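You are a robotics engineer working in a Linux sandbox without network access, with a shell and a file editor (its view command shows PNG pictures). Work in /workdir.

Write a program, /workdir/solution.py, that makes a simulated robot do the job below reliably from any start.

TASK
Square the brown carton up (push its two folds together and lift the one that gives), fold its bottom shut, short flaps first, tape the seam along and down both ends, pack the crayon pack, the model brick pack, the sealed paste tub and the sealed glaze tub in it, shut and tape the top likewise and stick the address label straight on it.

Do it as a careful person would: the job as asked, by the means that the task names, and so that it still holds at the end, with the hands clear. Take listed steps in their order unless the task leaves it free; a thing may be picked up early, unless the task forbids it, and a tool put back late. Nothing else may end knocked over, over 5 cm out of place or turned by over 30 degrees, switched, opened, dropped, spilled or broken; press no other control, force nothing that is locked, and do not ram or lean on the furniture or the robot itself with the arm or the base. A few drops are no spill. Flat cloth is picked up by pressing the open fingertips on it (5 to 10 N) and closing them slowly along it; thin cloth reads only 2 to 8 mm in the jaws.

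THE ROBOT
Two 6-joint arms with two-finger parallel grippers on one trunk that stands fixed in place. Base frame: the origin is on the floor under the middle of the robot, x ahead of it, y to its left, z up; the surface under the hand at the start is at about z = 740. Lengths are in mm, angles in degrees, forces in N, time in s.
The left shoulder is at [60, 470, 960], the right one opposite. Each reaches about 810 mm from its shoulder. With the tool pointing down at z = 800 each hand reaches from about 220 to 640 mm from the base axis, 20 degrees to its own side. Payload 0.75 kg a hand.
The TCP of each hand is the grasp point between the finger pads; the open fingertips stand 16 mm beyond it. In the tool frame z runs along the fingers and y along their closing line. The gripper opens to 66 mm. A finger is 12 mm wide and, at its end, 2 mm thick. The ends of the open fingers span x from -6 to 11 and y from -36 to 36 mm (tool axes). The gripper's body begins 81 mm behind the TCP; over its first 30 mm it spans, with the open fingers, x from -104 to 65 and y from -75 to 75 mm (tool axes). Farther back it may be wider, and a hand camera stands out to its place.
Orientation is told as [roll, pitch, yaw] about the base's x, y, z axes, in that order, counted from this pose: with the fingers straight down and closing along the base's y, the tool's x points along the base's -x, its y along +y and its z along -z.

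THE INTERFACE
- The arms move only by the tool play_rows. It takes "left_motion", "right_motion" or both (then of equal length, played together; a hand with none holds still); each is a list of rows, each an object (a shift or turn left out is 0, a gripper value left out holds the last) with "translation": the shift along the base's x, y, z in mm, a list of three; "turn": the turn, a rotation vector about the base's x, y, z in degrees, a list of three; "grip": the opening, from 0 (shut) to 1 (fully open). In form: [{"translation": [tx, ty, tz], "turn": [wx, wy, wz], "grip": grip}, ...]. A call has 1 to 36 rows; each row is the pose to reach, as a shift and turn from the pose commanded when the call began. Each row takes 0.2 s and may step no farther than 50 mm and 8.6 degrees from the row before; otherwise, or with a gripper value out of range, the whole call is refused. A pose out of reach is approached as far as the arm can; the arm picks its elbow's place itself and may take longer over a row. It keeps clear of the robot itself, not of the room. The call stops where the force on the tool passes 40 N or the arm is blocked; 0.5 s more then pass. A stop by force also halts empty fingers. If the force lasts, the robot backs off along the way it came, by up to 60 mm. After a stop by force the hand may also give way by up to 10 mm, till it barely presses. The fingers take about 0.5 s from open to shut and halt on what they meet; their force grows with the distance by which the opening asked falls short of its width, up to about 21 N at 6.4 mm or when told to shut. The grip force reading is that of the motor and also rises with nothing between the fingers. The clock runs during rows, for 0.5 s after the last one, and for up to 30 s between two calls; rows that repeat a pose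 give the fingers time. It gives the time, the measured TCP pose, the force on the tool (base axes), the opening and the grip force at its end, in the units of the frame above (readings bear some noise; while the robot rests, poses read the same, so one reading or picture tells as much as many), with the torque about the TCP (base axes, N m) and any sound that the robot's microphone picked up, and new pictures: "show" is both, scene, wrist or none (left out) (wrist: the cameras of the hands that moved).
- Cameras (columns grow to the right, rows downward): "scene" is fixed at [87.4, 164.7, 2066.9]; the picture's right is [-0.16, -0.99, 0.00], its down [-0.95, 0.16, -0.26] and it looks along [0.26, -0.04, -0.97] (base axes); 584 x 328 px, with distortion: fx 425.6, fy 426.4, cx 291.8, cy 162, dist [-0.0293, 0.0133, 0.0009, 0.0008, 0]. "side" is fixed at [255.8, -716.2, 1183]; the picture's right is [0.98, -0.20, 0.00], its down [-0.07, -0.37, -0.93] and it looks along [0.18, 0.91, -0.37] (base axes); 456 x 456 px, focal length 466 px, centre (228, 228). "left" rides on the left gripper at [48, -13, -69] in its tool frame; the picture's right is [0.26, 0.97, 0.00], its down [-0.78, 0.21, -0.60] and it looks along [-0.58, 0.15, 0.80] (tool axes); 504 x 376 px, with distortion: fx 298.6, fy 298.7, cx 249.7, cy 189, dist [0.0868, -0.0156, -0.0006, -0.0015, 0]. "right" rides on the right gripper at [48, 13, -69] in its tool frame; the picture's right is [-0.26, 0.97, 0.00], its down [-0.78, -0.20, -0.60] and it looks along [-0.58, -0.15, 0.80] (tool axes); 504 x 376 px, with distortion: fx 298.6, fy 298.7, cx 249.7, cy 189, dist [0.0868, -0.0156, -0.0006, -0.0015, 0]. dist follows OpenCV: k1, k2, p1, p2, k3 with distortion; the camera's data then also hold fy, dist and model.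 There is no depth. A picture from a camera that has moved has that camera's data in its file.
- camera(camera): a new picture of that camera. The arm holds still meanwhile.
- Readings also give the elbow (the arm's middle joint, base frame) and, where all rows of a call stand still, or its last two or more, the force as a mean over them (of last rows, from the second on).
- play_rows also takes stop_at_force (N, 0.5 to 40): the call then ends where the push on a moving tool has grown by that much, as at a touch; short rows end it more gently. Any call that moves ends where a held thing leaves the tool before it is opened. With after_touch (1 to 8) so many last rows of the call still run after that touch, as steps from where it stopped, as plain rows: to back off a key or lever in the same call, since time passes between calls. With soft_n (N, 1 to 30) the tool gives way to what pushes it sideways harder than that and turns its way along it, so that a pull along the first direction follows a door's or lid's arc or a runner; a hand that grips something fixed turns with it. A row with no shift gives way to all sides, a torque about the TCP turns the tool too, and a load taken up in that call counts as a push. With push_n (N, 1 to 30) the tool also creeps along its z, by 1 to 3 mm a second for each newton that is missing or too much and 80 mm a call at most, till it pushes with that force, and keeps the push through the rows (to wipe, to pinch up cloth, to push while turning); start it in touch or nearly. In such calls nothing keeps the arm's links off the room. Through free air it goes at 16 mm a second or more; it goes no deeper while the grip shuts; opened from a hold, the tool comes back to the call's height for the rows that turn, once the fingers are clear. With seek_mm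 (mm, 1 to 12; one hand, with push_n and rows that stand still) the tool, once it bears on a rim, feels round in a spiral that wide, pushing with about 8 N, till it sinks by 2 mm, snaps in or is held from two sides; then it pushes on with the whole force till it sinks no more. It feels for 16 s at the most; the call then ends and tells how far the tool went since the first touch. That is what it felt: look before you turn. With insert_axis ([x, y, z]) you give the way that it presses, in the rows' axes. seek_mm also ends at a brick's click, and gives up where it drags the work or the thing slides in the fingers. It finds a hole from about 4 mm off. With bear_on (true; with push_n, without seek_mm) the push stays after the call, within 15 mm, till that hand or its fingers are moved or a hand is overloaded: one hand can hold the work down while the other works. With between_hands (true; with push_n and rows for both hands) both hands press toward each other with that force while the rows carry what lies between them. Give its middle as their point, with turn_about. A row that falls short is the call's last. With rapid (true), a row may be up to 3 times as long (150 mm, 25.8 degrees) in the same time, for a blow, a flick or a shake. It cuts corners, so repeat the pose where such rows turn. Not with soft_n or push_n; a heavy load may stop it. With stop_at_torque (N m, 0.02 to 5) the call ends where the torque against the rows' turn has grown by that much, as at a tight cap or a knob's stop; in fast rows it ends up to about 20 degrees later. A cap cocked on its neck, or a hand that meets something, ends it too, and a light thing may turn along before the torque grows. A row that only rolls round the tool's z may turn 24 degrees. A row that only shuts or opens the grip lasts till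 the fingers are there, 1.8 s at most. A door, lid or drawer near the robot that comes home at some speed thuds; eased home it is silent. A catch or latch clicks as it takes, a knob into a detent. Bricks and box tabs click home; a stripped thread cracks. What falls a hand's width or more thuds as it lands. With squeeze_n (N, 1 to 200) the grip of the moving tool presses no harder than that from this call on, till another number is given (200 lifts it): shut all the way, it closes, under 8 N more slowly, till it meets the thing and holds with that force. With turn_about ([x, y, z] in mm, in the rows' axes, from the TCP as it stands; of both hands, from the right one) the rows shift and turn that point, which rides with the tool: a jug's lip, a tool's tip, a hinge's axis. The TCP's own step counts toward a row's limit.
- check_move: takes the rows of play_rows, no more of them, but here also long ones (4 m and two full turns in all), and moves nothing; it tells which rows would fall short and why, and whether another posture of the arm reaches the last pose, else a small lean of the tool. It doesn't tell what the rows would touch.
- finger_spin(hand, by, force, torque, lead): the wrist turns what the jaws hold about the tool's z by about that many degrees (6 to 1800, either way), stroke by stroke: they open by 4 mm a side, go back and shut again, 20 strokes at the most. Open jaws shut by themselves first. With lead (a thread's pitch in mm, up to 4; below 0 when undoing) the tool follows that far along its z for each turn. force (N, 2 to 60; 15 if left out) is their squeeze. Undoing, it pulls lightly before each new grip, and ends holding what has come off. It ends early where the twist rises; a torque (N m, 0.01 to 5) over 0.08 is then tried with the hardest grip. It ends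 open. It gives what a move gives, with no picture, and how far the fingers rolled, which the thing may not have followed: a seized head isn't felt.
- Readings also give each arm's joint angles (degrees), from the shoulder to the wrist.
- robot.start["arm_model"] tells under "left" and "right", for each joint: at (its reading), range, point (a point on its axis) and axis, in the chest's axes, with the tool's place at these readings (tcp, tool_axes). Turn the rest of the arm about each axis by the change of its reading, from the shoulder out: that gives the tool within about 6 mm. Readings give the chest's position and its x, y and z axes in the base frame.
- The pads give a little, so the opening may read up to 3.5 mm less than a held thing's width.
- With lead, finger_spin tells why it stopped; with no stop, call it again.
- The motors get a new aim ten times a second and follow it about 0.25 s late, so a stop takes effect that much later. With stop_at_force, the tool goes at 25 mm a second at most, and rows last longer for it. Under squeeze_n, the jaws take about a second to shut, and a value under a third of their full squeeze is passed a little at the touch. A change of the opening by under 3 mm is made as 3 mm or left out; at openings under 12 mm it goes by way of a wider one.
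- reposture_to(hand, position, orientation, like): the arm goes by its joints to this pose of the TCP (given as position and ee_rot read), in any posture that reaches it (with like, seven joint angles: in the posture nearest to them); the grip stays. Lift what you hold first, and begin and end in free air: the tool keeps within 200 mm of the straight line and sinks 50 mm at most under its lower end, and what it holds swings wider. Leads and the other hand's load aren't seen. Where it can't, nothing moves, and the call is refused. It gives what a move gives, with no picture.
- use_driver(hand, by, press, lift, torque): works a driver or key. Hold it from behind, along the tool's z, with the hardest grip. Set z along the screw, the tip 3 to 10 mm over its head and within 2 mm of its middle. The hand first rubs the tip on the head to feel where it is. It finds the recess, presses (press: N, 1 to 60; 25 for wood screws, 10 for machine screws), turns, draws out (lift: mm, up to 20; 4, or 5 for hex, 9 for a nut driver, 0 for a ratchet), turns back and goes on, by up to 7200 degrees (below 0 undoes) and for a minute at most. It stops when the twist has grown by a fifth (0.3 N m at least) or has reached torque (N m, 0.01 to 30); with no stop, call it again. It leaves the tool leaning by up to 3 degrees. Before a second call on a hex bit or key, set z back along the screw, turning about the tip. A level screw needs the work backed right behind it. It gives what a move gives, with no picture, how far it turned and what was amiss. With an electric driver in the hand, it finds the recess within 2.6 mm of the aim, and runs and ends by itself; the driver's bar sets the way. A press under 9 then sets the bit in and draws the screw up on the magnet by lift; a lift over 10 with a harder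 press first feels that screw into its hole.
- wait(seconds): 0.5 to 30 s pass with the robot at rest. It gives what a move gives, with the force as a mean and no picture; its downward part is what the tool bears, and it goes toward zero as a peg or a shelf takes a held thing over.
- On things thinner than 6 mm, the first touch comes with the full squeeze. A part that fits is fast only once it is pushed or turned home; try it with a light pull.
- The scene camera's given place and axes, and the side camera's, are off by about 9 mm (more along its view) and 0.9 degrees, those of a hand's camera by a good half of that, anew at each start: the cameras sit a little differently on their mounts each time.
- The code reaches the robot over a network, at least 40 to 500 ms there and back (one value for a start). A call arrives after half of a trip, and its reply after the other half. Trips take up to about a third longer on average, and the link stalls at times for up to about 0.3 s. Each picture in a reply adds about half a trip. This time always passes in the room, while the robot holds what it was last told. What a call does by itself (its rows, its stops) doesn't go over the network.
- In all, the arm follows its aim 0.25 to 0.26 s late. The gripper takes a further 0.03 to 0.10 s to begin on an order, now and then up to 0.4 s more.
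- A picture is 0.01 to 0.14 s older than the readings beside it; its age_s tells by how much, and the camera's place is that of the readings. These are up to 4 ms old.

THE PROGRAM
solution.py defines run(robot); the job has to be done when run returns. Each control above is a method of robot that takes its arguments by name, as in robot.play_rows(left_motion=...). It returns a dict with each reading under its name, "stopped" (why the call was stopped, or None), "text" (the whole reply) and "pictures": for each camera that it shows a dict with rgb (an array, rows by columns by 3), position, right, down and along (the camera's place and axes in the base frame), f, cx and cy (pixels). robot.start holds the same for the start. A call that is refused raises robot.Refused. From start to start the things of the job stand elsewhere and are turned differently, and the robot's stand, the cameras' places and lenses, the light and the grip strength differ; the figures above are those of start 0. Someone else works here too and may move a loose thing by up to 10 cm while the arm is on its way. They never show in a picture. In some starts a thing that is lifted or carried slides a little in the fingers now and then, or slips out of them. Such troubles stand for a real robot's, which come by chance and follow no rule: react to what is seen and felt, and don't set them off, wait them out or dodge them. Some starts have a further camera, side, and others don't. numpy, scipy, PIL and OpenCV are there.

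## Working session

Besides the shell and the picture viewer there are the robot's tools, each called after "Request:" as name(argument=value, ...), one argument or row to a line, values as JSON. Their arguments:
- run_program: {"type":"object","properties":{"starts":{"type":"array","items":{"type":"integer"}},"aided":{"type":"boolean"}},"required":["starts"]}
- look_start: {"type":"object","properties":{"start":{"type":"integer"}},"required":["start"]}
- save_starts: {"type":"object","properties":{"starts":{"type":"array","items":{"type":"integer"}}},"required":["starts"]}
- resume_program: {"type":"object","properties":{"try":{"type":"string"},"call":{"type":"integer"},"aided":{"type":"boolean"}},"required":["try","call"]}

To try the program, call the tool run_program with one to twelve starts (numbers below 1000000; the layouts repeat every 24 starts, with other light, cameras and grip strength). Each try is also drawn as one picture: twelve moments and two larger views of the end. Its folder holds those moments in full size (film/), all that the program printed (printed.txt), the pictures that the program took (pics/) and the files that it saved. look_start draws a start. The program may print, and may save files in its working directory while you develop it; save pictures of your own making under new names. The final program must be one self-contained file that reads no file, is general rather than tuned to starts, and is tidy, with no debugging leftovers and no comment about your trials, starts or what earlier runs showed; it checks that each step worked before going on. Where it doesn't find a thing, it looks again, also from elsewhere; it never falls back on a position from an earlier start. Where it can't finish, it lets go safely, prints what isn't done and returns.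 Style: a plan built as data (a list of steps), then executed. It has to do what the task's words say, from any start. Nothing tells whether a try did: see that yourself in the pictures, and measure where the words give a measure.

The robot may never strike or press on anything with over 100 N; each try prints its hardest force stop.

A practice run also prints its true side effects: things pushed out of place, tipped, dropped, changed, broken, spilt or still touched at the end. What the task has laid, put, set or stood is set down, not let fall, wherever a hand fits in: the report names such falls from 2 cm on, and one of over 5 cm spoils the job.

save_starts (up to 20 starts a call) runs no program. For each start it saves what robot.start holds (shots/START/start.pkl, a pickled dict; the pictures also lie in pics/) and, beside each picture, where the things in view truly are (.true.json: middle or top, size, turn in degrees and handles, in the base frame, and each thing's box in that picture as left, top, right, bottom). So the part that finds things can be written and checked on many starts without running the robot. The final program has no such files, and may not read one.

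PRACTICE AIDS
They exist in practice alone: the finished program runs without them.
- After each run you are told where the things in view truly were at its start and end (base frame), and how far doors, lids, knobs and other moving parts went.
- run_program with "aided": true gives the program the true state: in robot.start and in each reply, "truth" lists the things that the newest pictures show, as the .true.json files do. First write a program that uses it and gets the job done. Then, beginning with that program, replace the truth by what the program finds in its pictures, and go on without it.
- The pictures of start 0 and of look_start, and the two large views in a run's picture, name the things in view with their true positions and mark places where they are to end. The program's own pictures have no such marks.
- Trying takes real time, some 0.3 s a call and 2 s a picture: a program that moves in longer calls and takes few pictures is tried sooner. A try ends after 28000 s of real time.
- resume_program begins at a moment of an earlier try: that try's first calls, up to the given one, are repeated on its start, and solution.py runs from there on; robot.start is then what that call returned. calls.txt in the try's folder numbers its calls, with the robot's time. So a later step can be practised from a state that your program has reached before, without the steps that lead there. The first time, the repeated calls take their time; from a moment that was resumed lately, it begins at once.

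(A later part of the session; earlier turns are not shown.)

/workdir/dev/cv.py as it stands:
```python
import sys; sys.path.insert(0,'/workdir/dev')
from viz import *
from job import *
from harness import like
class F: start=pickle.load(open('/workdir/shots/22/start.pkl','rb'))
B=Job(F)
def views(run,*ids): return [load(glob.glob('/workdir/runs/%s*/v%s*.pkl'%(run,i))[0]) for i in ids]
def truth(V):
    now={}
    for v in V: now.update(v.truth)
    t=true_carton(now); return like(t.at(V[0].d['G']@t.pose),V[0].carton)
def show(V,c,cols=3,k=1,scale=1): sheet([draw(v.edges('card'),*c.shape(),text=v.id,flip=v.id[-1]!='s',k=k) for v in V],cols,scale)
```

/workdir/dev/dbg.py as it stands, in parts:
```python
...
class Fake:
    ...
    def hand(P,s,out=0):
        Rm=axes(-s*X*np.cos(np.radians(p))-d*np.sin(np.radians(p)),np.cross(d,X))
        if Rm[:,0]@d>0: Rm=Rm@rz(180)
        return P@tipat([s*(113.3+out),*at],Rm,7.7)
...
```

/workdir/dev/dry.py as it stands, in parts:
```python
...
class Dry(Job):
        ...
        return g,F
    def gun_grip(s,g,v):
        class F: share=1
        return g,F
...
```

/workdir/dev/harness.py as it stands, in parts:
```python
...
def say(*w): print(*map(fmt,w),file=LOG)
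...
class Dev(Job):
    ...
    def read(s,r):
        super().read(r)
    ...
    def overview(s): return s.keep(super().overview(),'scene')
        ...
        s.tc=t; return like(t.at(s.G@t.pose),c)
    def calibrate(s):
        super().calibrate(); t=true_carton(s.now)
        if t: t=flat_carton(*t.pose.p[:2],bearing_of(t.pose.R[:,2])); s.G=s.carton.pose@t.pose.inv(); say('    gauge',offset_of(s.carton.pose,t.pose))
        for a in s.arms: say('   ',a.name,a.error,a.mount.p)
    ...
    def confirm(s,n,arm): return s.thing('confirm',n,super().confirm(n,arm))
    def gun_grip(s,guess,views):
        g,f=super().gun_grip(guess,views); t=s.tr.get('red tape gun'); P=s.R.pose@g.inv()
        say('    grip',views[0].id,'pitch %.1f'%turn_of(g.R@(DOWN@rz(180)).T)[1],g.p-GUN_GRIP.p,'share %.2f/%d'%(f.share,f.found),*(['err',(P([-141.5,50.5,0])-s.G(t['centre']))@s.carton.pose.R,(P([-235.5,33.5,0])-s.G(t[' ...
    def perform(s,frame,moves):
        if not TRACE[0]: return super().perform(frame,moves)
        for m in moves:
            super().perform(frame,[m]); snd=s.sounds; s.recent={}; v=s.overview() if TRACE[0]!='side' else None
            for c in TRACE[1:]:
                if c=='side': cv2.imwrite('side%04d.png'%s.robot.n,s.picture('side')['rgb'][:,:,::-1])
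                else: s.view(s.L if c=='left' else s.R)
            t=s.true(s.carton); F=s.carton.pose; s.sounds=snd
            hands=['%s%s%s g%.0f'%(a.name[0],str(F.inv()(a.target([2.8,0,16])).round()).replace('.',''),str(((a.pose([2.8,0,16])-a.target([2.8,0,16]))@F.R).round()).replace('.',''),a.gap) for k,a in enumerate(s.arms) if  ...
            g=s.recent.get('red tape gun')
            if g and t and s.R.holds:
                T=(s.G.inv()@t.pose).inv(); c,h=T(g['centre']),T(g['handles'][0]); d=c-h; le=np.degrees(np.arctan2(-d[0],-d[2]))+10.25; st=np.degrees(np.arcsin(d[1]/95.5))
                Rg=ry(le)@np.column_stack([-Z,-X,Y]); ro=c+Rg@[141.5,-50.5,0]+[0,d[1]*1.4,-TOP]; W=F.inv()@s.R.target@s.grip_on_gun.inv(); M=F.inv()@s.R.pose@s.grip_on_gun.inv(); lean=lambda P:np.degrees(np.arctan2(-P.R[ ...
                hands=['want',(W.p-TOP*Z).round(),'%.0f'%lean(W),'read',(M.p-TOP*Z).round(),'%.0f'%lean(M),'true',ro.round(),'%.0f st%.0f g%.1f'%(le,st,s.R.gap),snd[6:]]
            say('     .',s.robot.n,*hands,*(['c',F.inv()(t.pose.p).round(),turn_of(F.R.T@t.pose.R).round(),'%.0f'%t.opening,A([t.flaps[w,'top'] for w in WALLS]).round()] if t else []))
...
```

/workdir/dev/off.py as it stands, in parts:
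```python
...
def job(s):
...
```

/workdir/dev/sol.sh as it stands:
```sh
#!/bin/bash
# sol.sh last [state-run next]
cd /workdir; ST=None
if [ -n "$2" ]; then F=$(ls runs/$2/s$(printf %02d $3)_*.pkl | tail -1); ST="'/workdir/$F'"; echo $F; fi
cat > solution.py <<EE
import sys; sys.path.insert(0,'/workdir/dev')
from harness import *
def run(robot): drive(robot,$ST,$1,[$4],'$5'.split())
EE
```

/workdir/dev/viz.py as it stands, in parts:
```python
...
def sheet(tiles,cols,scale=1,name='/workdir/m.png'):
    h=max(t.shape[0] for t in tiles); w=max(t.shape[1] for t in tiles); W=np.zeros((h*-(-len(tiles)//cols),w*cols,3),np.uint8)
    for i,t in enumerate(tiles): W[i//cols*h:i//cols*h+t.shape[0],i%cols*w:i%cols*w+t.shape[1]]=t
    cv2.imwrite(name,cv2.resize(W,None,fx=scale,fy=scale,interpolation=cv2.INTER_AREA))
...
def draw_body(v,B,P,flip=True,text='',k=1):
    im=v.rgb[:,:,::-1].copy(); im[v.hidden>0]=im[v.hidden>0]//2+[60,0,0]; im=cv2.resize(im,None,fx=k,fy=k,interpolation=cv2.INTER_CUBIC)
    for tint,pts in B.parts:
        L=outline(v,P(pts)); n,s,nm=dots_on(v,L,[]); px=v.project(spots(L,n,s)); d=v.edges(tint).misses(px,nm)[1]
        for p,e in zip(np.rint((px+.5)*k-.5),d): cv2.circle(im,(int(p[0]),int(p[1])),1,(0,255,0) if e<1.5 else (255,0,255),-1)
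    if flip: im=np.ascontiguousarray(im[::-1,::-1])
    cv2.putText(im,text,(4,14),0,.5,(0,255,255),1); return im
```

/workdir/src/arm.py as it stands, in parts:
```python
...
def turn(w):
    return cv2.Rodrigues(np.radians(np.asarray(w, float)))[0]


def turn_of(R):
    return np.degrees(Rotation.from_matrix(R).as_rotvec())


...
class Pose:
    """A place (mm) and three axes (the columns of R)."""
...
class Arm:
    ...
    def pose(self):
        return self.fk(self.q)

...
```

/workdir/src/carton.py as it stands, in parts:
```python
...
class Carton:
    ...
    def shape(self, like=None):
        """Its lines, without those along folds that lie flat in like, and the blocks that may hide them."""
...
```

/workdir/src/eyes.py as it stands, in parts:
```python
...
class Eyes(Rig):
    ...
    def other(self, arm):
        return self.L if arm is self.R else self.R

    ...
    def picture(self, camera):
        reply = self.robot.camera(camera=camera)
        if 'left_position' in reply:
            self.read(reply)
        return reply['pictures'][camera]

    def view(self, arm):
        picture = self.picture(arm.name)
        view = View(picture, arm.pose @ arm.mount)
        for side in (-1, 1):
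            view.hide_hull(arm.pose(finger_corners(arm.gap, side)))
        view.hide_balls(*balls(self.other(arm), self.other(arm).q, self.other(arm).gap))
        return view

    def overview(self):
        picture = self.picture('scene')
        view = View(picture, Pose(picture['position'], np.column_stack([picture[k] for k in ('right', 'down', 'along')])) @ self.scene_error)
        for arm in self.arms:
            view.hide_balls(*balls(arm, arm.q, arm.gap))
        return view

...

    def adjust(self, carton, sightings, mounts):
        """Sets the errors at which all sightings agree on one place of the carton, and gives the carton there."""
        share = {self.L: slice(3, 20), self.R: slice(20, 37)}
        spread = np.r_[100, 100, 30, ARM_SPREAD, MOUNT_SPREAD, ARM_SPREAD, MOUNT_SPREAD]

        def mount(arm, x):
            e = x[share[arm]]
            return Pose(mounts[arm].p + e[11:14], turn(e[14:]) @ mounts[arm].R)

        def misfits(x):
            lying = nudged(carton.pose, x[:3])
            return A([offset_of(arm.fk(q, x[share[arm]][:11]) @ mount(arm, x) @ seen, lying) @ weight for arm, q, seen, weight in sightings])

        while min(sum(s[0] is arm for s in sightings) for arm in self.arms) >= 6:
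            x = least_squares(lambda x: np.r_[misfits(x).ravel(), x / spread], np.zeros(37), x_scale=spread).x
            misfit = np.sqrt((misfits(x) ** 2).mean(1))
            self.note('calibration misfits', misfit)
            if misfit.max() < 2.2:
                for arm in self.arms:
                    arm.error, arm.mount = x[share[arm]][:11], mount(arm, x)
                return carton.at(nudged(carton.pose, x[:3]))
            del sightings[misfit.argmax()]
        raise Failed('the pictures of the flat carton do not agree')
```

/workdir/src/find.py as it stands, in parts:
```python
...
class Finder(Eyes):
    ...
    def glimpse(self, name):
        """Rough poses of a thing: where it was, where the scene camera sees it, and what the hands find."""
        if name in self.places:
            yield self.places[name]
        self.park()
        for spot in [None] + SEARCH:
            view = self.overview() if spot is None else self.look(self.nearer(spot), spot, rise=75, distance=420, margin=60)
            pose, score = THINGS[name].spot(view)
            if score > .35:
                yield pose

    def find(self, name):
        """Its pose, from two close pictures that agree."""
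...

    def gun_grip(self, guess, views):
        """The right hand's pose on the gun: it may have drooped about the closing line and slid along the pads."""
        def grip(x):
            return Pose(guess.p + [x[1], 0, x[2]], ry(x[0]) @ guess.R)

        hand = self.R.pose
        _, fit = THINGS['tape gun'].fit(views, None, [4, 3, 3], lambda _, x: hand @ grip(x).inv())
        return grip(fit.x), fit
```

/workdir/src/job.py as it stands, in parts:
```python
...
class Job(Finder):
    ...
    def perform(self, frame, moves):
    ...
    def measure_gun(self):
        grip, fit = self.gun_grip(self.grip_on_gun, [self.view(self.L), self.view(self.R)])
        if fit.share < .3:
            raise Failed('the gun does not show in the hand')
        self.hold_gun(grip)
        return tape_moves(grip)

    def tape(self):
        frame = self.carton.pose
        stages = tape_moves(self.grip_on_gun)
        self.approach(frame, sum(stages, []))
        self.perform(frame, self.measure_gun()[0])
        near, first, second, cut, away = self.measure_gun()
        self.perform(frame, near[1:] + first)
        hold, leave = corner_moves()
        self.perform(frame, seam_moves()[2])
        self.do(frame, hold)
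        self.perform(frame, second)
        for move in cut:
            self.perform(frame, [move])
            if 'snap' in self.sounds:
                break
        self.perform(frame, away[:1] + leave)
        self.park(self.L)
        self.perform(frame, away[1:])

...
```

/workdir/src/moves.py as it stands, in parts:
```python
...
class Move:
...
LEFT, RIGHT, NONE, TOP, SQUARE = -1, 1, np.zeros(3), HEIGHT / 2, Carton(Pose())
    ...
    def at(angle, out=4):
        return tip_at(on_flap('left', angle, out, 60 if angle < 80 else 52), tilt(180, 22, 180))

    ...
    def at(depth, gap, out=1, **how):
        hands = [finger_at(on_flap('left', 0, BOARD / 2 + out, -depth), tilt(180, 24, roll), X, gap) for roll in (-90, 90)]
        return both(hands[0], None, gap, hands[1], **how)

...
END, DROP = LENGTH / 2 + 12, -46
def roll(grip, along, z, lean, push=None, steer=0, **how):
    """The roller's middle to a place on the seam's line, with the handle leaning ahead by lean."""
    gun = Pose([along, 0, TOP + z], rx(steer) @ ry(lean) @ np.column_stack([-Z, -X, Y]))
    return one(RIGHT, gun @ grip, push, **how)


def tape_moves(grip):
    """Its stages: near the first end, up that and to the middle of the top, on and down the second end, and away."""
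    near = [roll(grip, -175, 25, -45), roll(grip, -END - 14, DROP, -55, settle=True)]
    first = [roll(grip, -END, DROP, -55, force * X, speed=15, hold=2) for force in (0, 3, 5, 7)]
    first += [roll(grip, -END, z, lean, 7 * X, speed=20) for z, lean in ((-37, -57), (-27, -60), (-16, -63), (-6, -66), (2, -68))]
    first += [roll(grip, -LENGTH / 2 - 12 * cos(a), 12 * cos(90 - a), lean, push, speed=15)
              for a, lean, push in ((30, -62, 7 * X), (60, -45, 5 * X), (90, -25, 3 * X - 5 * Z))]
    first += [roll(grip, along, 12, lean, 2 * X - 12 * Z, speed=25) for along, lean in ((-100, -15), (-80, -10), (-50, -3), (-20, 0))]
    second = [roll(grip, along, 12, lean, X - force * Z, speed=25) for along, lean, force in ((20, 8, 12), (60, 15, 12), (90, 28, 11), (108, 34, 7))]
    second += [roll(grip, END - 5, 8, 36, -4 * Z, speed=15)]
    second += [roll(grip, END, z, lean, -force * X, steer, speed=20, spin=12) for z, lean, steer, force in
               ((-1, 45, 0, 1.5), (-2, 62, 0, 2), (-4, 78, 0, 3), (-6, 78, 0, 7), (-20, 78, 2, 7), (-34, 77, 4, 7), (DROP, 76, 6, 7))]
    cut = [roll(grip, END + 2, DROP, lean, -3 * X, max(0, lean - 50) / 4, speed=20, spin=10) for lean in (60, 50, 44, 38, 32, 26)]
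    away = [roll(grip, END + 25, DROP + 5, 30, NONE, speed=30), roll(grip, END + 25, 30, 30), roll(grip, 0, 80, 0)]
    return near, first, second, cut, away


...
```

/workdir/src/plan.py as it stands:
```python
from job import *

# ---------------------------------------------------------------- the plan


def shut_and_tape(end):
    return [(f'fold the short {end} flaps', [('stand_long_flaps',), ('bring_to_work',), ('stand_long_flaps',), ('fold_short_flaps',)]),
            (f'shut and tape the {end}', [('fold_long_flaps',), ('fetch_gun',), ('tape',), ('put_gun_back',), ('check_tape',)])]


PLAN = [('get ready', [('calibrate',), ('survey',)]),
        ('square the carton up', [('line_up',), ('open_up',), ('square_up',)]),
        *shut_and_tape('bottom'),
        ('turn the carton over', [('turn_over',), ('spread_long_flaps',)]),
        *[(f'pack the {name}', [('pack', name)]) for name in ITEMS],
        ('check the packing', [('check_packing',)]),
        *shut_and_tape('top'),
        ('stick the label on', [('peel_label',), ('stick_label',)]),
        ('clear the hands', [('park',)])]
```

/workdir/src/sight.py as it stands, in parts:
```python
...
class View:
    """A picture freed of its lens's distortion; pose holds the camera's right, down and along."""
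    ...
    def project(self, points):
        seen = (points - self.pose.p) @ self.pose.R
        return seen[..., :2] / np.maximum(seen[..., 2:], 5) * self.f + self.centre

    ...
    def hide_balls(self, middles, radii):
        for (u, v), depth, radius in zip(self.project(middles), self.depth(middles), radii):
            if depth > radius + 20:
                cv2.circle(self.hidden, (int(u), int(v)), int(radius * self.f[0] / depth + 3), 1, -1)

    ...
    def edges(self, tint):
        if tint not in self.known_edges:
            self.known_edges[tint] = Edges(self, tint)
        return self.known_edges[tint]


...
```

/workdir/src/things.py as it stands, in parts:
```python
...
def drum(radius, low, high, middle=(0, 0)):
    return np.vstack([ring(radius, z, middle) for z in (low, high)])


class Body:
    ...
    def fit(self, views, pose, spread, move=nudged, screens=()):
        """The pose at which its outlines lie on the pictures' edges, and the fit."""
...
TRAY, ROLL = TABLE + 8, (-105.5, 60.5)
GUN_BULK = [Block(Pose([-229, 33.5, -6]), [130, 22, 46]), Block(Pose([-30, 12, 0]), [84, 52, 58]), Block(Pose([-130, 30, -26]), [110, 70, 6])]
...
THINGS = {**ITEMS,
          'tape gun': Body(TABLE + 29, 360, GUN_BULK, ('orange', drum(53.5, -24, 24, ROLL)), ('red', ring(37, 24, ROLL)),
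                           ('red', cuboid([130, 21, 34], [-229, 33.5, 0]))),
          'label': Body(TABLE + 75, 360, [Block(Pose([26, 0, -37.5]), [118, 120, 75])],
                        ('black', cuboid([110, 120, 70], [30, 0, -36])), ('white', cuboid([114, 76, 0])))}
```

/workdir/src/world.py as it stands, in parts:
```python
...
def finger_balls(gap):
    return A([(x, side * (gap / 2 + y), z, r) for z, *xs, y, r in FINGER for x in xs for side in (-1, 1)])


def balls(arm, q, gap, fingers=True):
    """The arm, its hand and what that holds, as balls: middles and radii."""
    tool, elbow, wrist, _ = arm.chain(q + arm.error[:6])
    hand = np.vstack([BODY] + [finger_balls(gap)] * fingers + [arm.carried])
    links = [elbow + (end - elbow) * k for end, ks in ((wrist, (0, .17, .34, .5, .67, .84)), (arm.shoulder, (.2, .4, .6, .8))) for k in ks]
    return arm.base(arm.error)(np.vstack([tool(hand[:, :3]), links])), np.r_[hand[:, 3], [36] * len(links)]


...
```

Request:
resume_program(
  try="075_start22",
  call=397,
  aided=true,
)

```text
start 22: the program ran to its end; ended at 762 s after 7 calls; force stops 0; side effects: carton back bottom is still touched; carton front bottom is still touched; tape gun is still touched; picture: runs/076_start22/film.png
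truly, at the start (base frame, mm): crayon pack middle [305.0, 290.0, 758.0], turned -90.0 degrees; brown carton inside top [350.0, -10.0, 818.0], turned -90.0 degrees; model brick pack middle [395.0, 200.0, 765.0], turned -90.0 degrees; sealed paste tub middle [395.0, 310.0, 768.0], turned -90.0 degrees; sealed glaze tub middle [305.0, 182.0, 767.0], turned -90.0 degrees; address label middle [529.0, 245.0, 815.0], turned -90.0 degrees; label feeder middle [555.0, 245.0, 777.0], turned -90.0 degrees; brown carton left bottom flap middle [310.0, 25.0, 748.0], turned to 0.0 degrees (shut 90.0, open 0.0); brown carton front bottom flap middle [306.0, -10.0, 742.0], turned to 0.0 degrees (shut 90.0, open 0.0); brown carton left wall middle [395.0, 25.0, 748.0], turned to 2.0 degrees (shut 90.0, open 0.0); order parts board middle [350.0, 250.0, 744.0], turned -90.0 degrees; brown carton back wall middle [395.0, -160.0, 751.0], turned to 178.0 degrees (shut 90.0, open 0.0); brown carton back bottom flap middle [306.0, -160.0, 751.0], turned to 0.0 degrees (shut 90.0, open 0.0); brown carton left top flap middle [480.0, 25.0, 748.0], turned to 0.0 degrees (shut 90.0, open 0.0); brown carton front top flap middle [484.0, -10.0, 742.0], turned to 0.0 degrees (shut 90.0, open 0.0); brown carton right bottom flap middle [310.0, -195.0, 744.0], turned to -0.0 degrees (shut 90.0, open 0.0)
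truly, at the end (base frame, mm): brown carton middle [346.0, -150.0, 866.0], turned -66.0 degrees; crayon pack middle [305.0, 290.0, 758.0], turned -90.0 degrees; brown carton inside top [416.0, -119.0, 911.0], turned -66.0 degrees; model brick pack middle [395.0, 200.0, 765.0], turned -90.0 degrees; sealed paste tub middle [395.0, 310.0, 768.0], turned -90.0 degrees; address label middle [529.0, 245.0, 815.0], turned -90.0 degrees; brown carton left bottom flap middle [386.0, -54.0, 911.0], turned to 92.9 degrees (shut 90.0, open 0.0); red tape gun middle [542.0, -402.0, 1003.0], turned 113.0 degrees; brown carton left wall middle [372.0, -19.0, 866.0], turned to 88.2 degrees (shut 90.0, open 0.0); brown carton front bottom flap middle [381.0, -134.0, 917.0], turned to 90.1 degrees (shut 90.0, open 0.0); brown carton back bottom flap middle [454.0, -107.0, 917.0], turned to 90.5 degrees (shut 90.0, open 0.0); brown carton back wall middle [488.0, -91.0, 866.0], turned to 91.8 degrees (shut 90.0, open 0.0); brown carton right bottom flap middle [449.0, -188.0, 910.0], turned to 94.1 degrees (shut 90.0, open 0.0); brown carton left top flap middle [372.0, -19.0, 781.0], turned to 0.0 degrees (shut 90.0, open 0.0); brown carton front top flap middle [346.0, -150.0, 778.0], turned to -1.2 degrees (shut 90.0, open 0.0); brown carton back top flap middle [487.0, -92.0, 778.0], turned to 2.3 degrees (shut 90.0, open 0.0)
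truly, parts that move: brown carton left bottom flap turns from 90 (shut) to 0 (open) degrees: 0 at the start, 0 to 93 on the way, 92.9 at the end; brown carton front bottom flap turns from 90 (shut) to 0 (open) degrees: 0 at the start, 0 to 90.4 on the way, 90.1 at the end; brown carton left wall turns from 90 (shut) to 0 (open) degrees: 2 at the start, 2 to 89.8 on the way, 88.2 at the end; brown carton back wall turns from 90 (shut) to 0 (open) degrees: 178 at the start, 90.2 to 178 on the way, 91.8 at the end; brown carton back bottom flap turns from 90 (shut) to 0 (open) degrees: 0 at the start, -1.4 to 90.5 on the way, 90.5 at the end; brown carton left top flap turns from 90 (shut) to 0 (open) degrees: 0 at the start, 0 to 0 on the way, 0 at the end; brown carton front top flap turns from 90 (shut) to 0 (open) degrees: 0 at the start, -1.9 to 1.2 on the way, -1.2 at the end; brown carton right bottom flap turns from 90 (shut) to 0 (open) degrees: -0 at the start, -0 to 94.1 on the way, 94.1 at the end
```

```bash
cd /workdir; cat runs/076_start22/log.txt | sed 's/\. /  /g; s/\.\]/]/g; s/  */ /g' | cut -c1-150
```

```text
11 tape @397
 grip 0402l pitch 0.2 [-4.3 0 6.2] share 0.30/66 err [-0.3 -8.2 -1 ] [-1.1 -6.8 -1.2]
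FAILED @403 Failed('the gun does not show in the hand') tape:287 measure_gun:279
```

```bash
cd /workdir; cat > tmp/t13.py <<'E'
import sys; sys.path.insert(0,"/workdir/dev")
from cv import *
T=[]
Bd=THINGS['tape gun']; Bd.parts=Bd.parts+(('orange',drum(12.3,-24,24)),)
for run,ids in(('075',('0402','0403')),('075',('0409','0410')),('076',('0402','0403'))):
    V=views(run,*ids); hand=V[0].d['R'][0]; t={**V[0].truth,**V[1].truth}['red tape gun']; G=V[0].d['G']
    def gp(x): return Pose(GUN_GRIP.p+[x[1],x[3],x[2]],ry(x[0])@GUN_GRIP.R)
    x=least_squares(lambda x:((hand@gp(x).inv())([[-141.5,50.5,0],[-235.5,33.5,0]])-G([t['centre'],t['handles'][0]])).ravel(),np.zeros(4)).x; print(x)
    P=hand@gp(x).inv()
    T.append([draw_body(v,Bd,P,k=3)[:460,600:1350] if v.id[-1]=='l' else draw_body(v,Bd,P,k=1) for v in V])
sheet([t[k] for t in T for k in(0,1)],2,.8)
E
python3 tmp/t13.py; rm -f log.txt
```

```text
[-2.9  1.6  0.4  1.1]
[-2.4  1.7  0.1  0.8]
[-7.9 -4.  -1.3  1.2]
```

View /workdir/m.png

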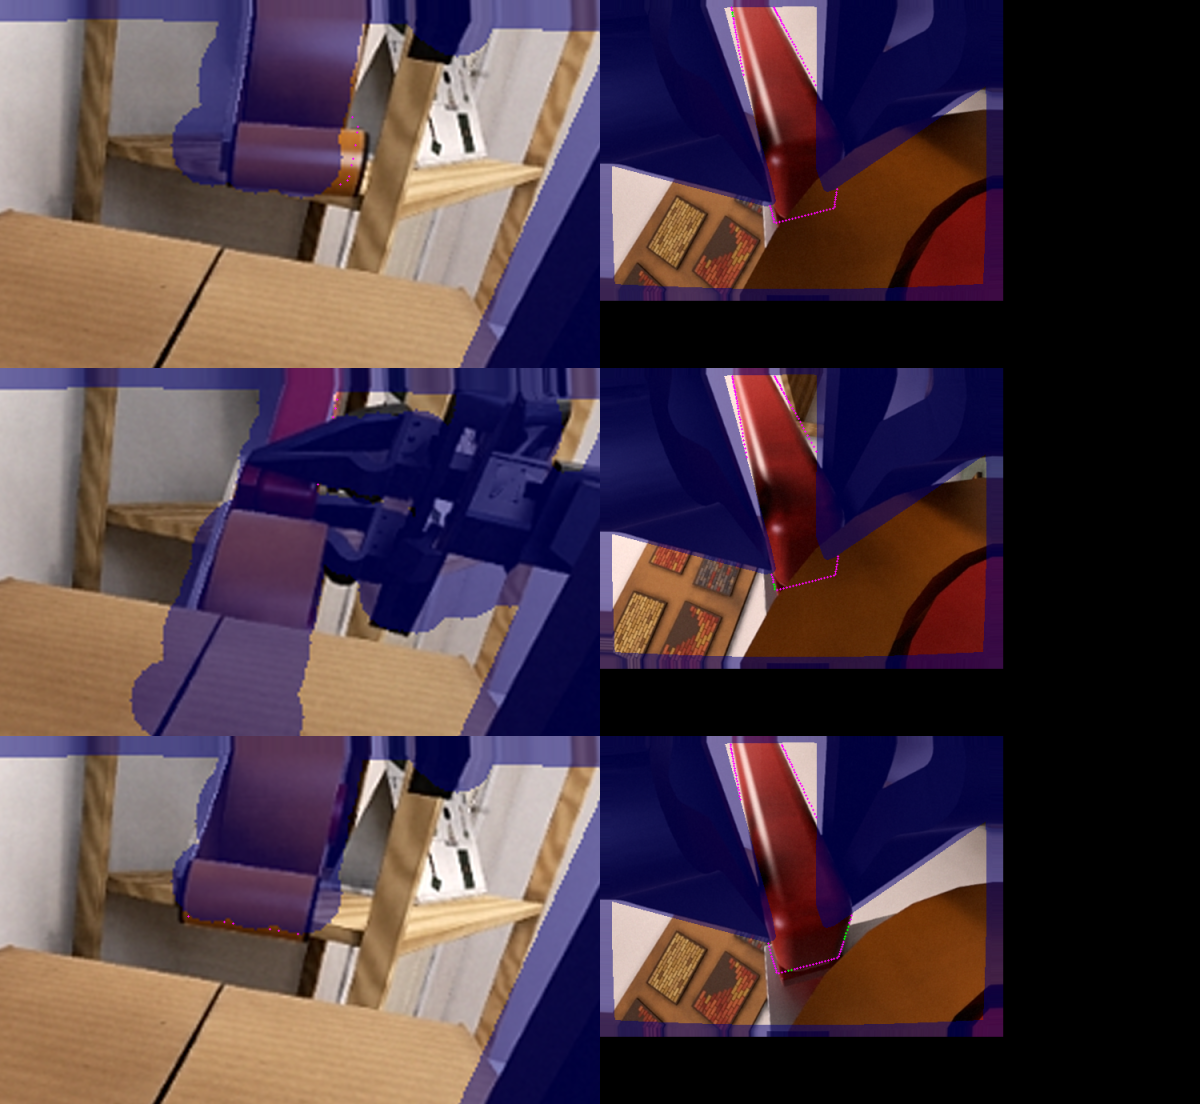

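```bash
cd /workdir; python3 - <<'E'
s=open('src/world.py').read()
s=s.replace("def balls(arm, q, gap, fingers=True):","def balls(arm, q, gap, fingers=True, load=True):")
s=s.replace("[finger_balls(gap)] * fingers + [arm.carried])","[finger_balls(gap)] * fingers + [arm.carried] * load)")
open('src/world.py','w').write(s)
s=open('src/eyes.py').read()
s=s.replace("view.hide_balls(*balls(self.other(arm), self.other(arm).q, self.other(arm).gap))","view.hide_balls(*balls(other, other.q, other.gap, load=False))")
s=s.replace("""        picture = self.picture(arm.name)
        view = View(picture, arm.pose @ arm.mount)""","""        other, picture = self.other(arm), self.picture(arm.name)
        view = View(picture, arm.pose @ arm.mount)""")
s=s.replace("view.hide_balls(*balls(arm, arm.q, arm.gap))","view.hide_balls(*balls(arm, arm.q, arm.gap, load=False))")
open('src/eyes.py','w').write(s)
s=open('src/things.py').read()
s+="""GUN_HEAD = Body(0, 360, GUN_BULK, ('orange', drum(53.5, -24, 24, ROLL)), ('orange', drum(12.3, -24, 24)))
"""
open('src/things.py','w').write(s)
s=open('src/find.py').read()
s=s.replace("_, fit = THINGS['tape gun'].fit(views, None, [4, 3, 3], lambda _, x: hand @ grip(x).inv())","_, fit = GUN_HEAD.fit(views, None, [4, 4, 1.5, 1], lambda _, x: hand @ grip(x).inv())")
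s=s.replace("guess.p + [x[1], 0, x[2]]","guess.p + [x[1], x[3], x[2]]")
open('src/find.py','w').write(s)
s=open('src/job.py').read()
s=s.replace("self.gun_grip(self.grip_on_gun, [self.view(self.L), self.view(self.R)])","self.gun_grip(self.grip_on_gun, [self.view(self.L)])")
s=s.replace("""        self.perform(frame, self.measure_gun()[0])
        near, first, second, cut, away = self.measure_gun()
        self.perform(frame, near[1:] + first)
""","""        self.perform(frame, self.measure_gun()[0][1:2])
        near, first, second, cut, away = self.measure_gun()
        self.perform(frame, near[1:] + first)
        near, first, second, cut, away = self.measure_gun()
""")
open('src/job.py','w').write(s)
s=open('src/moves.py').read()
s=s.replace("near = [roll(grip, -175, 25, -45), roll(grip, -END - 14, DROP, -55, settle=True)]","near = [roll(grip, -175, 30, -45), roll(grip, -160, 18, -55, settle=True), roll(grip, -END - 14, DROP, -55, settle=True)]")
open('src/moves.py','w').write(s)
E
dev/sol.sh 11 075_start22 11 11
```

```text
runs/075_start22/s11_397.pkl
```

Request:
resume_program(
  try="075_start22",
  call=397,
  aided=true,
)

```text
start 22: the program ran to its end; ended at 912 s after 113 calls; force stops 0; side effects: tape gun is still touched; picture: runs/077_start22/film.png
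truly, at the start (base frame, mm): crayon pack middle [305.0, 290.0, 758.0], turned -90.0 degrees; brown carton inside top [350.0, -10.0, 818.0], turned -90.0 degrees; model brick pack middle [395.0, 200.0, 765.0], turned -90.0 degrees; sealed paste tub middle [395.0, 310.0, 768.0], turned -90.0 degrees; sealed glaze tub middle [305.0, 182.0, 767.0], turned -90.0 degrees; address label middle [529.0, 245.0, 815.0], turned -90.0 degrees; label feeder middle [555.0, 245.0, 777.0], turned -90.0 degrees; brown carton left bottom flap middle [310.0, 25.0, 748.0], turned to 0.0 degrees (shut 90.0, open 0.0); brown carton front bottom flap middle [306.0, -10.0, 742.0], turned to 0.0 degrees (shut 90.0, open 0.0); brown carton left wall middle [395.0, 25.0, 748.0], turned to 2.0 degrees (shut 90.0, open 0.0); order parts board middle [350.0, 250.0, 744.0], turned -90.0 degrees; brown carton back wall middle [395.0, -160.0, 751.0], turned to 178.0 degrees (shut 90.0, open 0.0); brown carton back bottom flap middle [306.0, -160.0, 751.0], turned to 0.0 degrees (shut 90.0, open 0.0); brown carton left top flap middle [480.0, 25.0, 748.0], turned to 0.0 degrees (shut 90.0, open 0.0); brown carton front top flap middle [484.0, -10.0, 742.0], turned to 0.0 degrees (shut 90.0, open 0.0); brown carton right bottom flap middle [310.0, -195.0, 744.0], turned to -0.0 degrees (shut 90.0, open 0.0)
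truly, at the end (base frame, mm): brown carton middle [345.0, -148.0, 866.0], turned -66.0 degrees; crayon pack middle [305.0, 290.0, 758.0], turned -90.0 degrees; brown carton inside top [415.0, -116.0, 911.0], turned -66.0 degrees; model brick pack middle [395.0, 200.0, 765.0], turned -90.0 degrees; sealed paste tub middle [395.0, 310.0, 768.0], turned -90.0 degrees; sealed glaze tub middle [305.0, 182.0, 767.0], turned -90.0 degrees; address label middle [529.0, 245.0, 815.0], turned -90.0 degrees; red tape gun middle [439.0, -160.0, 1126.0], turned 43.0 degrees; brown carton back bottom flap middle [452.0, -105.0, 917.0], turned to 90.4 degrees (shut 90.0, open 0.0); brown carton front bottom flap middle [380.0, -132.0, 917.0], turned to 90.4 degrees (shut 90.0, open 0.0); brown carton right bottom flap middle [448.0, -185.0, 910.0], turned to 94.1 degrees (shut 90.0, open 0.0); brown carton left bottom flap middle [385.0, -52.0, 911.0], turned to 92.8 degrees (shut 90.0, open 0.0); brown carton back wall middle [487.0, -89.0, 866.0], turned to 91.8 degrees (shut 90.0, open 0.0); brown carton right wall middle [462.0, -220.0, 866.0], turned to 88.2 degrees (shut 90.0, open 0.0); brown carton left wall middle [371.0, -16.0, 866.0], turned to 88.2 degrees (shut 90.0, open 0.0); order parts board middle [350.0, 250.0, 744.0], turned -90.0 degrees
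truly, parts that move: brown carton left bottom flap turns from 90 (shut) to 0 (open) degrees: 0 at the start, 0 to 92.9 on the way, 92.8 at the end; brown carton front bottom flap turns from 90 (shut) to 0 (open) degrees: 0 at the start, 0 to 90.4 on the way, 90.4 at the end; brown carton left wall turns from 90 (shut) to 0 (open) degrees: 2 at the start, 2 to 88.2 on the way, 88.2 at the end; brown carton back wall turns from 90 (shut) to 0 (open) degrees: 178 at the start, 91.7 to 178 on the way, 91.8 at the end; brown carton back bottom flap turns from 90 (shut) to 0 (open) degrees: 0 at the start, 0 to 90.5 on the way, 90.4 at the end; brown carton left top flap turns from 90 (shut) to 0 (open) degrees: 0 at the start, 0 to 0 on the way, 0 at the end; brown carton front top flap turns from 90 (shut) to 0 (open) degrees: 0 at the start, -1.2 to 0 on the way, -1 at the end; brown carton right bottom flap turns from 90 (shut) to 0 (open) degrees: -0 at the start, -0 to 94.2 on the way, 94.1 at the end
```

```bash
cd /workdir; cat > dev/lg.sh <<'E'
#!/bin/bash
D=$(ls -d /workdir/runs/${1:-}*start*|sort -V|tail -1); sed 's/\. /  /g; s/\.\]/]/g; s/  */ /g; s/\[ /[/g; s/-0 /0 /g' $D/log.txt | cut -c1-${W:-170} | tail -${N:-200}
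E
chmod +x dev/lg.sh; dev/lg.sh
```

```text
11 tape @397
 grip 0402l pitch 1.4 [-3.5 -0.3 -2.6] share 0.64/50 err [2.2 2.6 -3.9] [1.9 2.7 -4.1]
 407 want [-160 0 18] -55 read [-161 0 17] -55 true [-188 1 -30] -34 st1 g21.9 c [0 -2 -0] [0 0 0] 92 [93 94 90 90]
 grip 0408l pitch 1.2 [-2 -1.7 -2.7] share 0.58/52 err [0.9 2.4 -3.6] [-0.4 3.5 -4 ]
 413 want [-160 0 18] -55 read [-161 0 20] -55 true [-187 -1 -27] -33 st0 g21.9 c [0 -2 -0] [0 0 0] 92 [93 94 90 90]
 416 want [-139 0 -46] -55 read [-140 -1 -46] -55 true [-165 -2 -91] -34 st0 g21.9 c [0 -2 -0] [0 0 -0] 92 [93 94 90 90]
 418 want [-125 0 -46] -55 read [-125 -1 -48] -55 true [-152 -4 -94] -34 st0 g21.9 c [0 -2 -0] [0 0 -0] 92 [93 94 90 90]
 420 want [-125 0 -46] -55 read [-124 -2 -48] -55 true [-148 -2 -93] -34 st0 g21.9 rip c [0 -2 -0] [0 0 -0] 92 [93 94 90 90]
 422 want [-125 0 -46] -55 read [-123 -2 -48] -55 true [-150 -2 -95] -33 st0 g21.9 c [0 -2 -0] [0 0 -0] 92 [93 94 90 90]
 424 want [-125 0 -46] -55 read [-123 -1 -48] -55 true [-151 -2 -96] -33 st0 g21.9 c [0 -2 -0] [0 0 -0] 92 [93 94 90 90]
 426 want [-125 0 -37] -57 read [-122 -1 -42] -55 true [-150 -2 -91] -33 st0 g21.9 c [0 -2 -0] [0 0 0] 92 [93 94 90 90]
 428 want [-125 0 -27] -60 read [-122 -1 -33] -58 true [-149 0 -86] -35 st1 g21.9 rip c [0 -2 -0] [0 0 0] 92 [93 94 90 90]
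 430 want [-125 0 -16] -63 read [-122 0 -23] -61 true [-146 0 -76] -38 st1 g21.9 c [0 -2 -0] [0 0 0] 92 [93 94 90 90]
 432 want [-125 0 -6] -66 read [-122 -1 -14] -64 true [-144 1 -70] -41 st1 g21.9 rip c [0 -2 -0] [0 0 0] 92 [93 94 90 90]
 434 want [-125 0 2] -68 read [-122 0 -7] -66 true [-142 1 -63] -43 st1 g21.9 c [0 -2 -0] [0 0 0] 92 [93 94 90 90]
 436 want [-124 0 6] -62 read [-109 1 14] -64 true [-130 0 -40] -41 st2 g21.9 rip c [0 -2 -0] [0 0 0] 92 [93 94 90 90]
 438 want [-119 0 10] -45 read [-104 1 14] -47 true [-141 1 -32] -24 st1 g21.9 c [0 -2 -0] [0 0 0] 92 [93 94 90 90]
 440 want [-113 0 12] -25 read [-101 1 10] -26 true [-149 2 -19] -4 st1 g21.9 c [0 -2 -0] [0 0 0] 92 [93 94 90 90]
 442 want [-100 0 12] -15 read [-98 0 8] -14 true [-148 2 -10] 6 st1 g21.9 c [0 -2 -0] [0 0 0] 92 [93 94 90 90]
 444 want [-80 0 12] -10 read [-77 2 8] -9 true [-128 4 -5] 11 st2 g21.9 rip c [0 -2 -0] [0 0 0] 92 [93 94 90 90]
 446 want [-50 0 12] -3 read [-45 4 8] -3 true [-98 7 0] 18 st2 g21.9 rip, rip c [0 -2 -0] [0 0 0] 92 [93 94 90 90]
 448 want [-20 0 12] 0 read [-14 3 8] 0 true [-67 6 2] 21 st2 g21.9 rip c [0 -2 -0] [0 0 0] 92 [93 94 90 90]
 grip 0449l pitch 2.3 [6 -1.8 -1.9] share 0.49/37 err [-0.3 1.7 5.5] [-0.8 2.1 5.5]
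 451 want [-20 3 20] 0 read [-11 7 16] 0 true [-65 7 2] 20 st2 g21.9 c [3 -2 -0] [0 0 0] 92 [93 94 90 90]
 460 want [-20 3 20] 0 read [-11 7 17] 0 true [-66 4 2] 20 st2 g21.9 c [2 -1 -0] [0 0 0] 92 [93 94 90 90]
 462 want [-20 3 20] 0 read [-11 7 16] 0 true [-66 4 2] 20 st2 g21.9 c [2 -1 -0] [0 0 0] 92 [93 94 90 90]
 464 want [-20 3 20] 0 read [-11 7 16] 0 true [-65 6 2] 20 st2 g21.9 c [2 -1 -0] [0 0 0] 92 [93 94 90 90]
 466 want [20 0 12] 8 read [22 1 16] 8 true [-35 0 10] 28 st0 g21.9 rip c [2 -1 -0] [0 0 0] 92 [93 94 90 90]
 468 want [60 0 12] 15 read [60 0 16] 15 true [3 1 17] 36 st1 g21.9 rip, rip c [2 -1 -0] [0 0 0] 92 [93 94 90 90]
 470 want [90 0 12] 28 read [93 0 14] 27 true [33 6 30] 49 st2 g21.9 rip, rip c [2 -1 -0] [0 0 0] 92 [93 94 90 90]
 472 want [108 0 12] 34 read [114 2 14] 32 true [55 9 35] 55 st3 g21.9 rip c [2 -1 -0] [0 0 0] 92 [93 94 90 90]
 474 want [120 0 8] 36 read [119 2 12] 37 true [60 9 39] 59 st3 g21.9 c [2 -1 -0] [0 0 0] 92 [93 94 90 90]
 476 want [125 0 -1] 45 read [118 0 11] 48 true [65 7 47] 71 st3 g21.9 c [2 -1 -0] [0 0 0] 92 [93 94 90 90]
 478 want [125 0 -2] 62 read [116 0 9] 66 true [76 9 58] 88 st4 g21.9 c [2 -1 -0] [0 0 0] 92 [93 94 90 90]
 480 want [125 0 -4] 78 read [114 0 7] 81 true [89 7 64] 104 st4 g21.9 c [2 -1 -0] [0 0 0] 92 [93 94 90 90]
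 482 want [125 0 -6] 78 read [104 -5 7] 82 true [79 3 62] 104 st6 g21.9 c [2 -1 -0] [0 0 0] 92 [93 94 90 90]
 484 want [125 0 -20] 78 read [104 -6 6] 85 true [82 -1 65] 108 st5 g21.9 c [2 -1 -0] [0 0 0] 92 [93 94 90 90]
 486 want [125 0 -34] 77 read [104 -7 -3] 85 true [83 -4 65] 111 st5 g22.3 rip c [2 -1 -0] [0 0 0] 92 [93 94 90 90]
 488 want [125 0 -46] 76 read [102 -9 -11] 86 true [82 -9 68] 114 st5 g23.0 c [2 -1 -0] [0 0 0] 92 [93 94 90 90]
 490 want [127 0 -46] 60 read [104 -5 -10] 69 true [63 2 63] 98 st5 g23.2 c [2 -1 -0] [0 0 0] 92 [93 94 90 90]
 492 want [127 0 -46] 50 read [104 -4 -7] 60 true [54 7 57] 88 st3 g23.2 c [2 -1 -0] [0 0 0] 92 [93 94 90 90]
 494 want [127 0 -46] 44 read [102 -3 -7] 54 true [44 5 56] 84 st2 g23.5 c [2 -1 -0] [0 0 0] 92 [93 94 90 90]
 496 want [127 0 -46] 38 read [100 -5 -6] 48 true [36 7 52] 78 st2 g23.7 rip c [3 -2 -0] [0 0 0] 92 [93 94 90 90]
 498 want [127 0 -46] 32 read [99 -5 -3] 43 true [28 6 48] 73 st1 g23.7 c [3 -2 -0] [0 0 0] 92 [93 94 90 90]
 500 want [127 0 -46] 26 read [96 -8 -1] 37 true [22 3 44] 67 st0 g23.7 c [3 -3 -0] [0 0 0] 92 [93 94 90 90]
 502 want [150 0 -41] 30 read [127 -6 -12] 38 true [40 3 49] 74 st-1 g25.8 rip c [3 -7 -0] [0 0 0] 92 [93 94 90 90]
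 504 want [150 0 -41] 30 read [127 -6 -12] 38 true [40 -1 51] 75 st-1 g25.8 c [3 -6 -0] [0 0 0] 92 [93 94 90 90]
 508 want [150 0 30] 30 read [158 5 25] 29 true [102 3 32] 48 st1 g21.6 c [3 -2 -0] [0 0 0] 92 [93 94 90 90]
 510 want [0 0 80] 0 read [8 2 81] -1 true [-47 -13 57] 19 st-4 g21.6 snap c [3 -2 -0] [0 0 0] 92 [93 94 90 90]
```

```bash
cd /workdir; sed -i 's/np.arctan2(-d\[0\],-d\[2\]))+10.25/np.arctan2(-d[0],-d[2]))-10.25/' dev/harness.py; cat > tmp/t13.py <<'E'
import sys; sys.path.insert(0,"/workdir/dev")
from cv import *
T=[]
for run,ids in(('077',('0402',)),('077',('0408',)),('077',('0449',))):
    V=views(run,*ids); v=V[0]; hand=V[0].d['R'][0]; t=V[0].truth['red tape gun']; G=V[0].d['G']
    def gp(x): return Pose(GUN_GRIP.p+[x[1],x[3],x[2]],ry(x[0])@GUN_GRIP.R)
    x=least_squares(lambda x:((hand@gp(x).inv())([[-141.5,50.5,0],[-235.5,33.5,0]])-G([t['centre'],t['handles'][0]])).ravel(),np.zeros(4)).x; print(x)
    P=hand@gp(x).inv(); k=5; u=(v.size-1-v.project(P([-15,10,0])))*k; im=draw_body(v,GUN_HEAD,P,k=k)
    for p in([-12,26.8,24],[-12,26.8,-24],[7,16,24],[7,16,-24]): q=(v.size-.5-v.project(P(p)))*k; cv2.circle(im,(int(q[0]),int(q[1])),3,(255,255,0),-1)
    T.append(im[max(0,int(u[1])-450):int(u[1])+250,int(u[0])-280:int(u[0])+280])
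sheet(T,3,1)
E
python3 tmp/t13.py; rm -f log.txt
```

```text
[-7.5  0.8  0.   1. ]
[-7.1  0.3  0.2  1.3]
[-6.4  0.6  0.1 -1.3]
```

View /workdir/m.png

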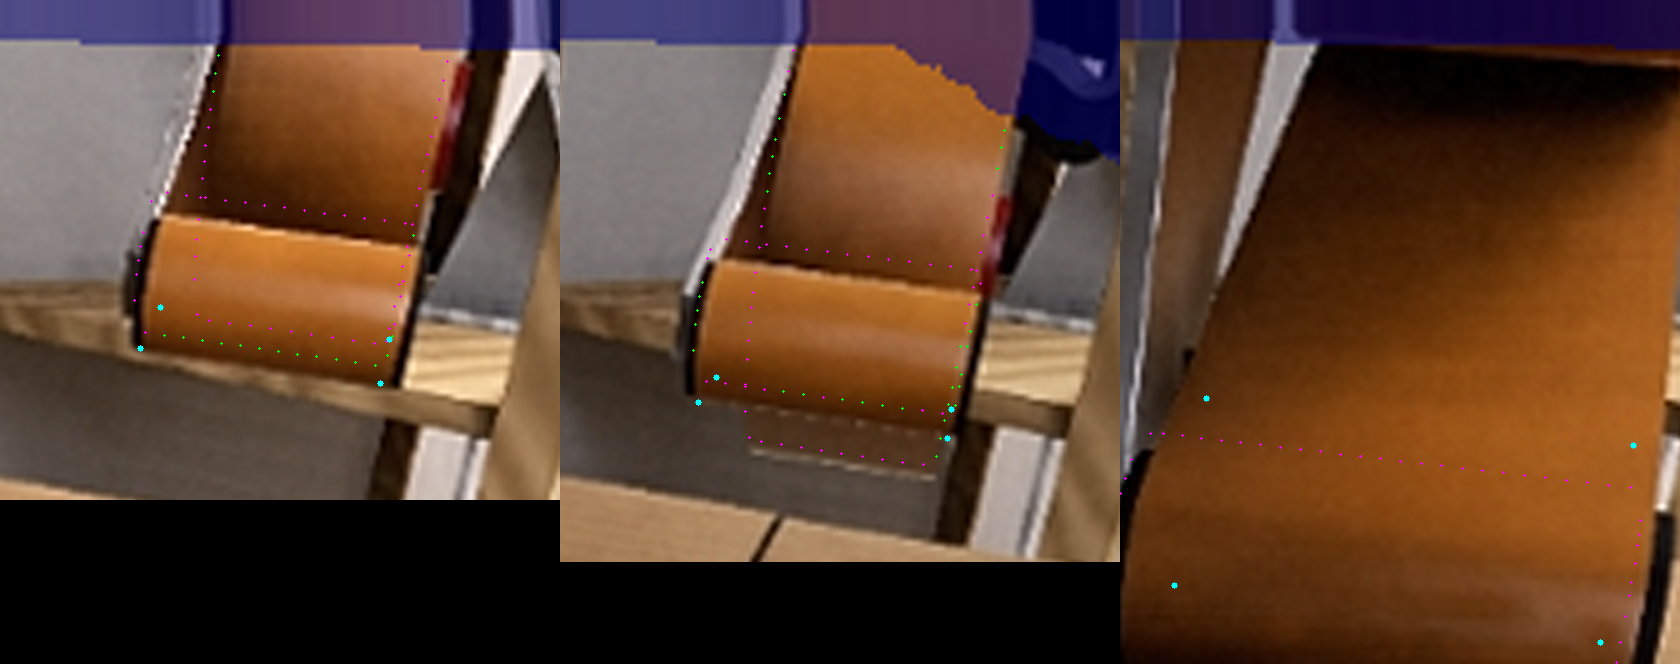

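```bash
cd /workdir; python3 - <<'E'
s=open('src/eyes.py').read()
a=s.index("        view = self.overview()\n        wrong"); b=s.index("    def adjust")
s=s[:a]+'''        self.scene_error = self.camera_error(self.overview(), [7, 7, 12, .8, .8, .8])

    def camera_error(self, view, spread):
        """How the camera has to be shifted and turned for the carton to show where it is known to be."""
        def carton(x):
            return self.carton.at(view.pose @ Pose(x[:3], turn(x[3:])).inv() @ view.pose.inv() @ self.carton.pose)

        fit = Fit([(view.edges('card'), True)], lambda x: carton(x).shape(), spread)
        return Pose(fit.x[:3], turn(fit.x[3:])) if fit.share > .4 else Pose()

'''+s[b:]
open('src/eyes.py','w').write(s)
s=open('src/find.py').read()
s=s.replace("""    def gun_grip(self, guess, views):""","""    def gun_grip(self, guess):""")
s=s.replace("""        hand = self.R.pose
        _, fit = GUN_HEAD.fit(views,""","""        view, hand = self.view(self.L), self.R.pose
        view.pose = view.pose @ self.camera_error(view, [1, 1, 1, .6, .6, .4])
        _, fit = GUN_HEAD.fit([view],""")
open('src/find.py','w').write(s)
s=open('src/job.py').read()
s=s.replace("self.gun_grip(self.grip_on_gun, [self.view(self.L)])","self.gun_grip(self.grip_on_gun)")
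s=s.replace("""        self.perform(frame, near[1:] + first)
        near, first, second, cut, away = self.measure_gun()
""","""        self.perform(frame, near[2:] + first)
""")
open('src/job.py','w').write(s)
s=open('src/moves.py').read()
a=s.index("    second += [roll(grip, END - 5"); b=s.index("    cut = ")
s=s[:a]+'''    second += [roll(grip, END, 9, 38, X - 3 * Z, speed=15), roll(grip, END + 8, -1, 48, NONE, speed=20), roll(grip, END + 6, -8, 78, settle=True)]
    second += [roll(grip, END, -8, 78, -force * X, speed=15, hold=1) for force in (3, 7)]
    second += [roll(grip, END, z, lean, -7 * X, steer, speed=20, spin=12) for z, lean, steer in ((-20, 78, 2), (-34, 77, 4), (DROP, 76, 6))]
'''+s[b:]
open('src/moves.py','w').write(s)
s=open('dev/harness.py').read()
s=s.replace("def gun_grip(s,guess,views):","def gun_grip(s,guess):").replace("super().gun_grip(guess,views)","super().gun_grip(guess)").replace("say('    grip',views[0].id,","say('    grip',s.robot.n,")
s=s.replace("    def calibrate(s):","""    def camera_error(s,v,sp):
        e=super().camera_error(v,sp); say('    camera',e.p,turn_of(e.R)); return e
    def calibrate(s):""")
open('dev/harness.py','w').write(s)
s=open('dev/dry.py').read()
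s=s.replace("def gun_grip(s,g,v):","def gun_grip(s,g):")
open('dev/dry.py','w').write(s)
E
dev/sol.sh 11 075_start22 11 11
```

```text
runs/075_start22/s11_397.pkl
```

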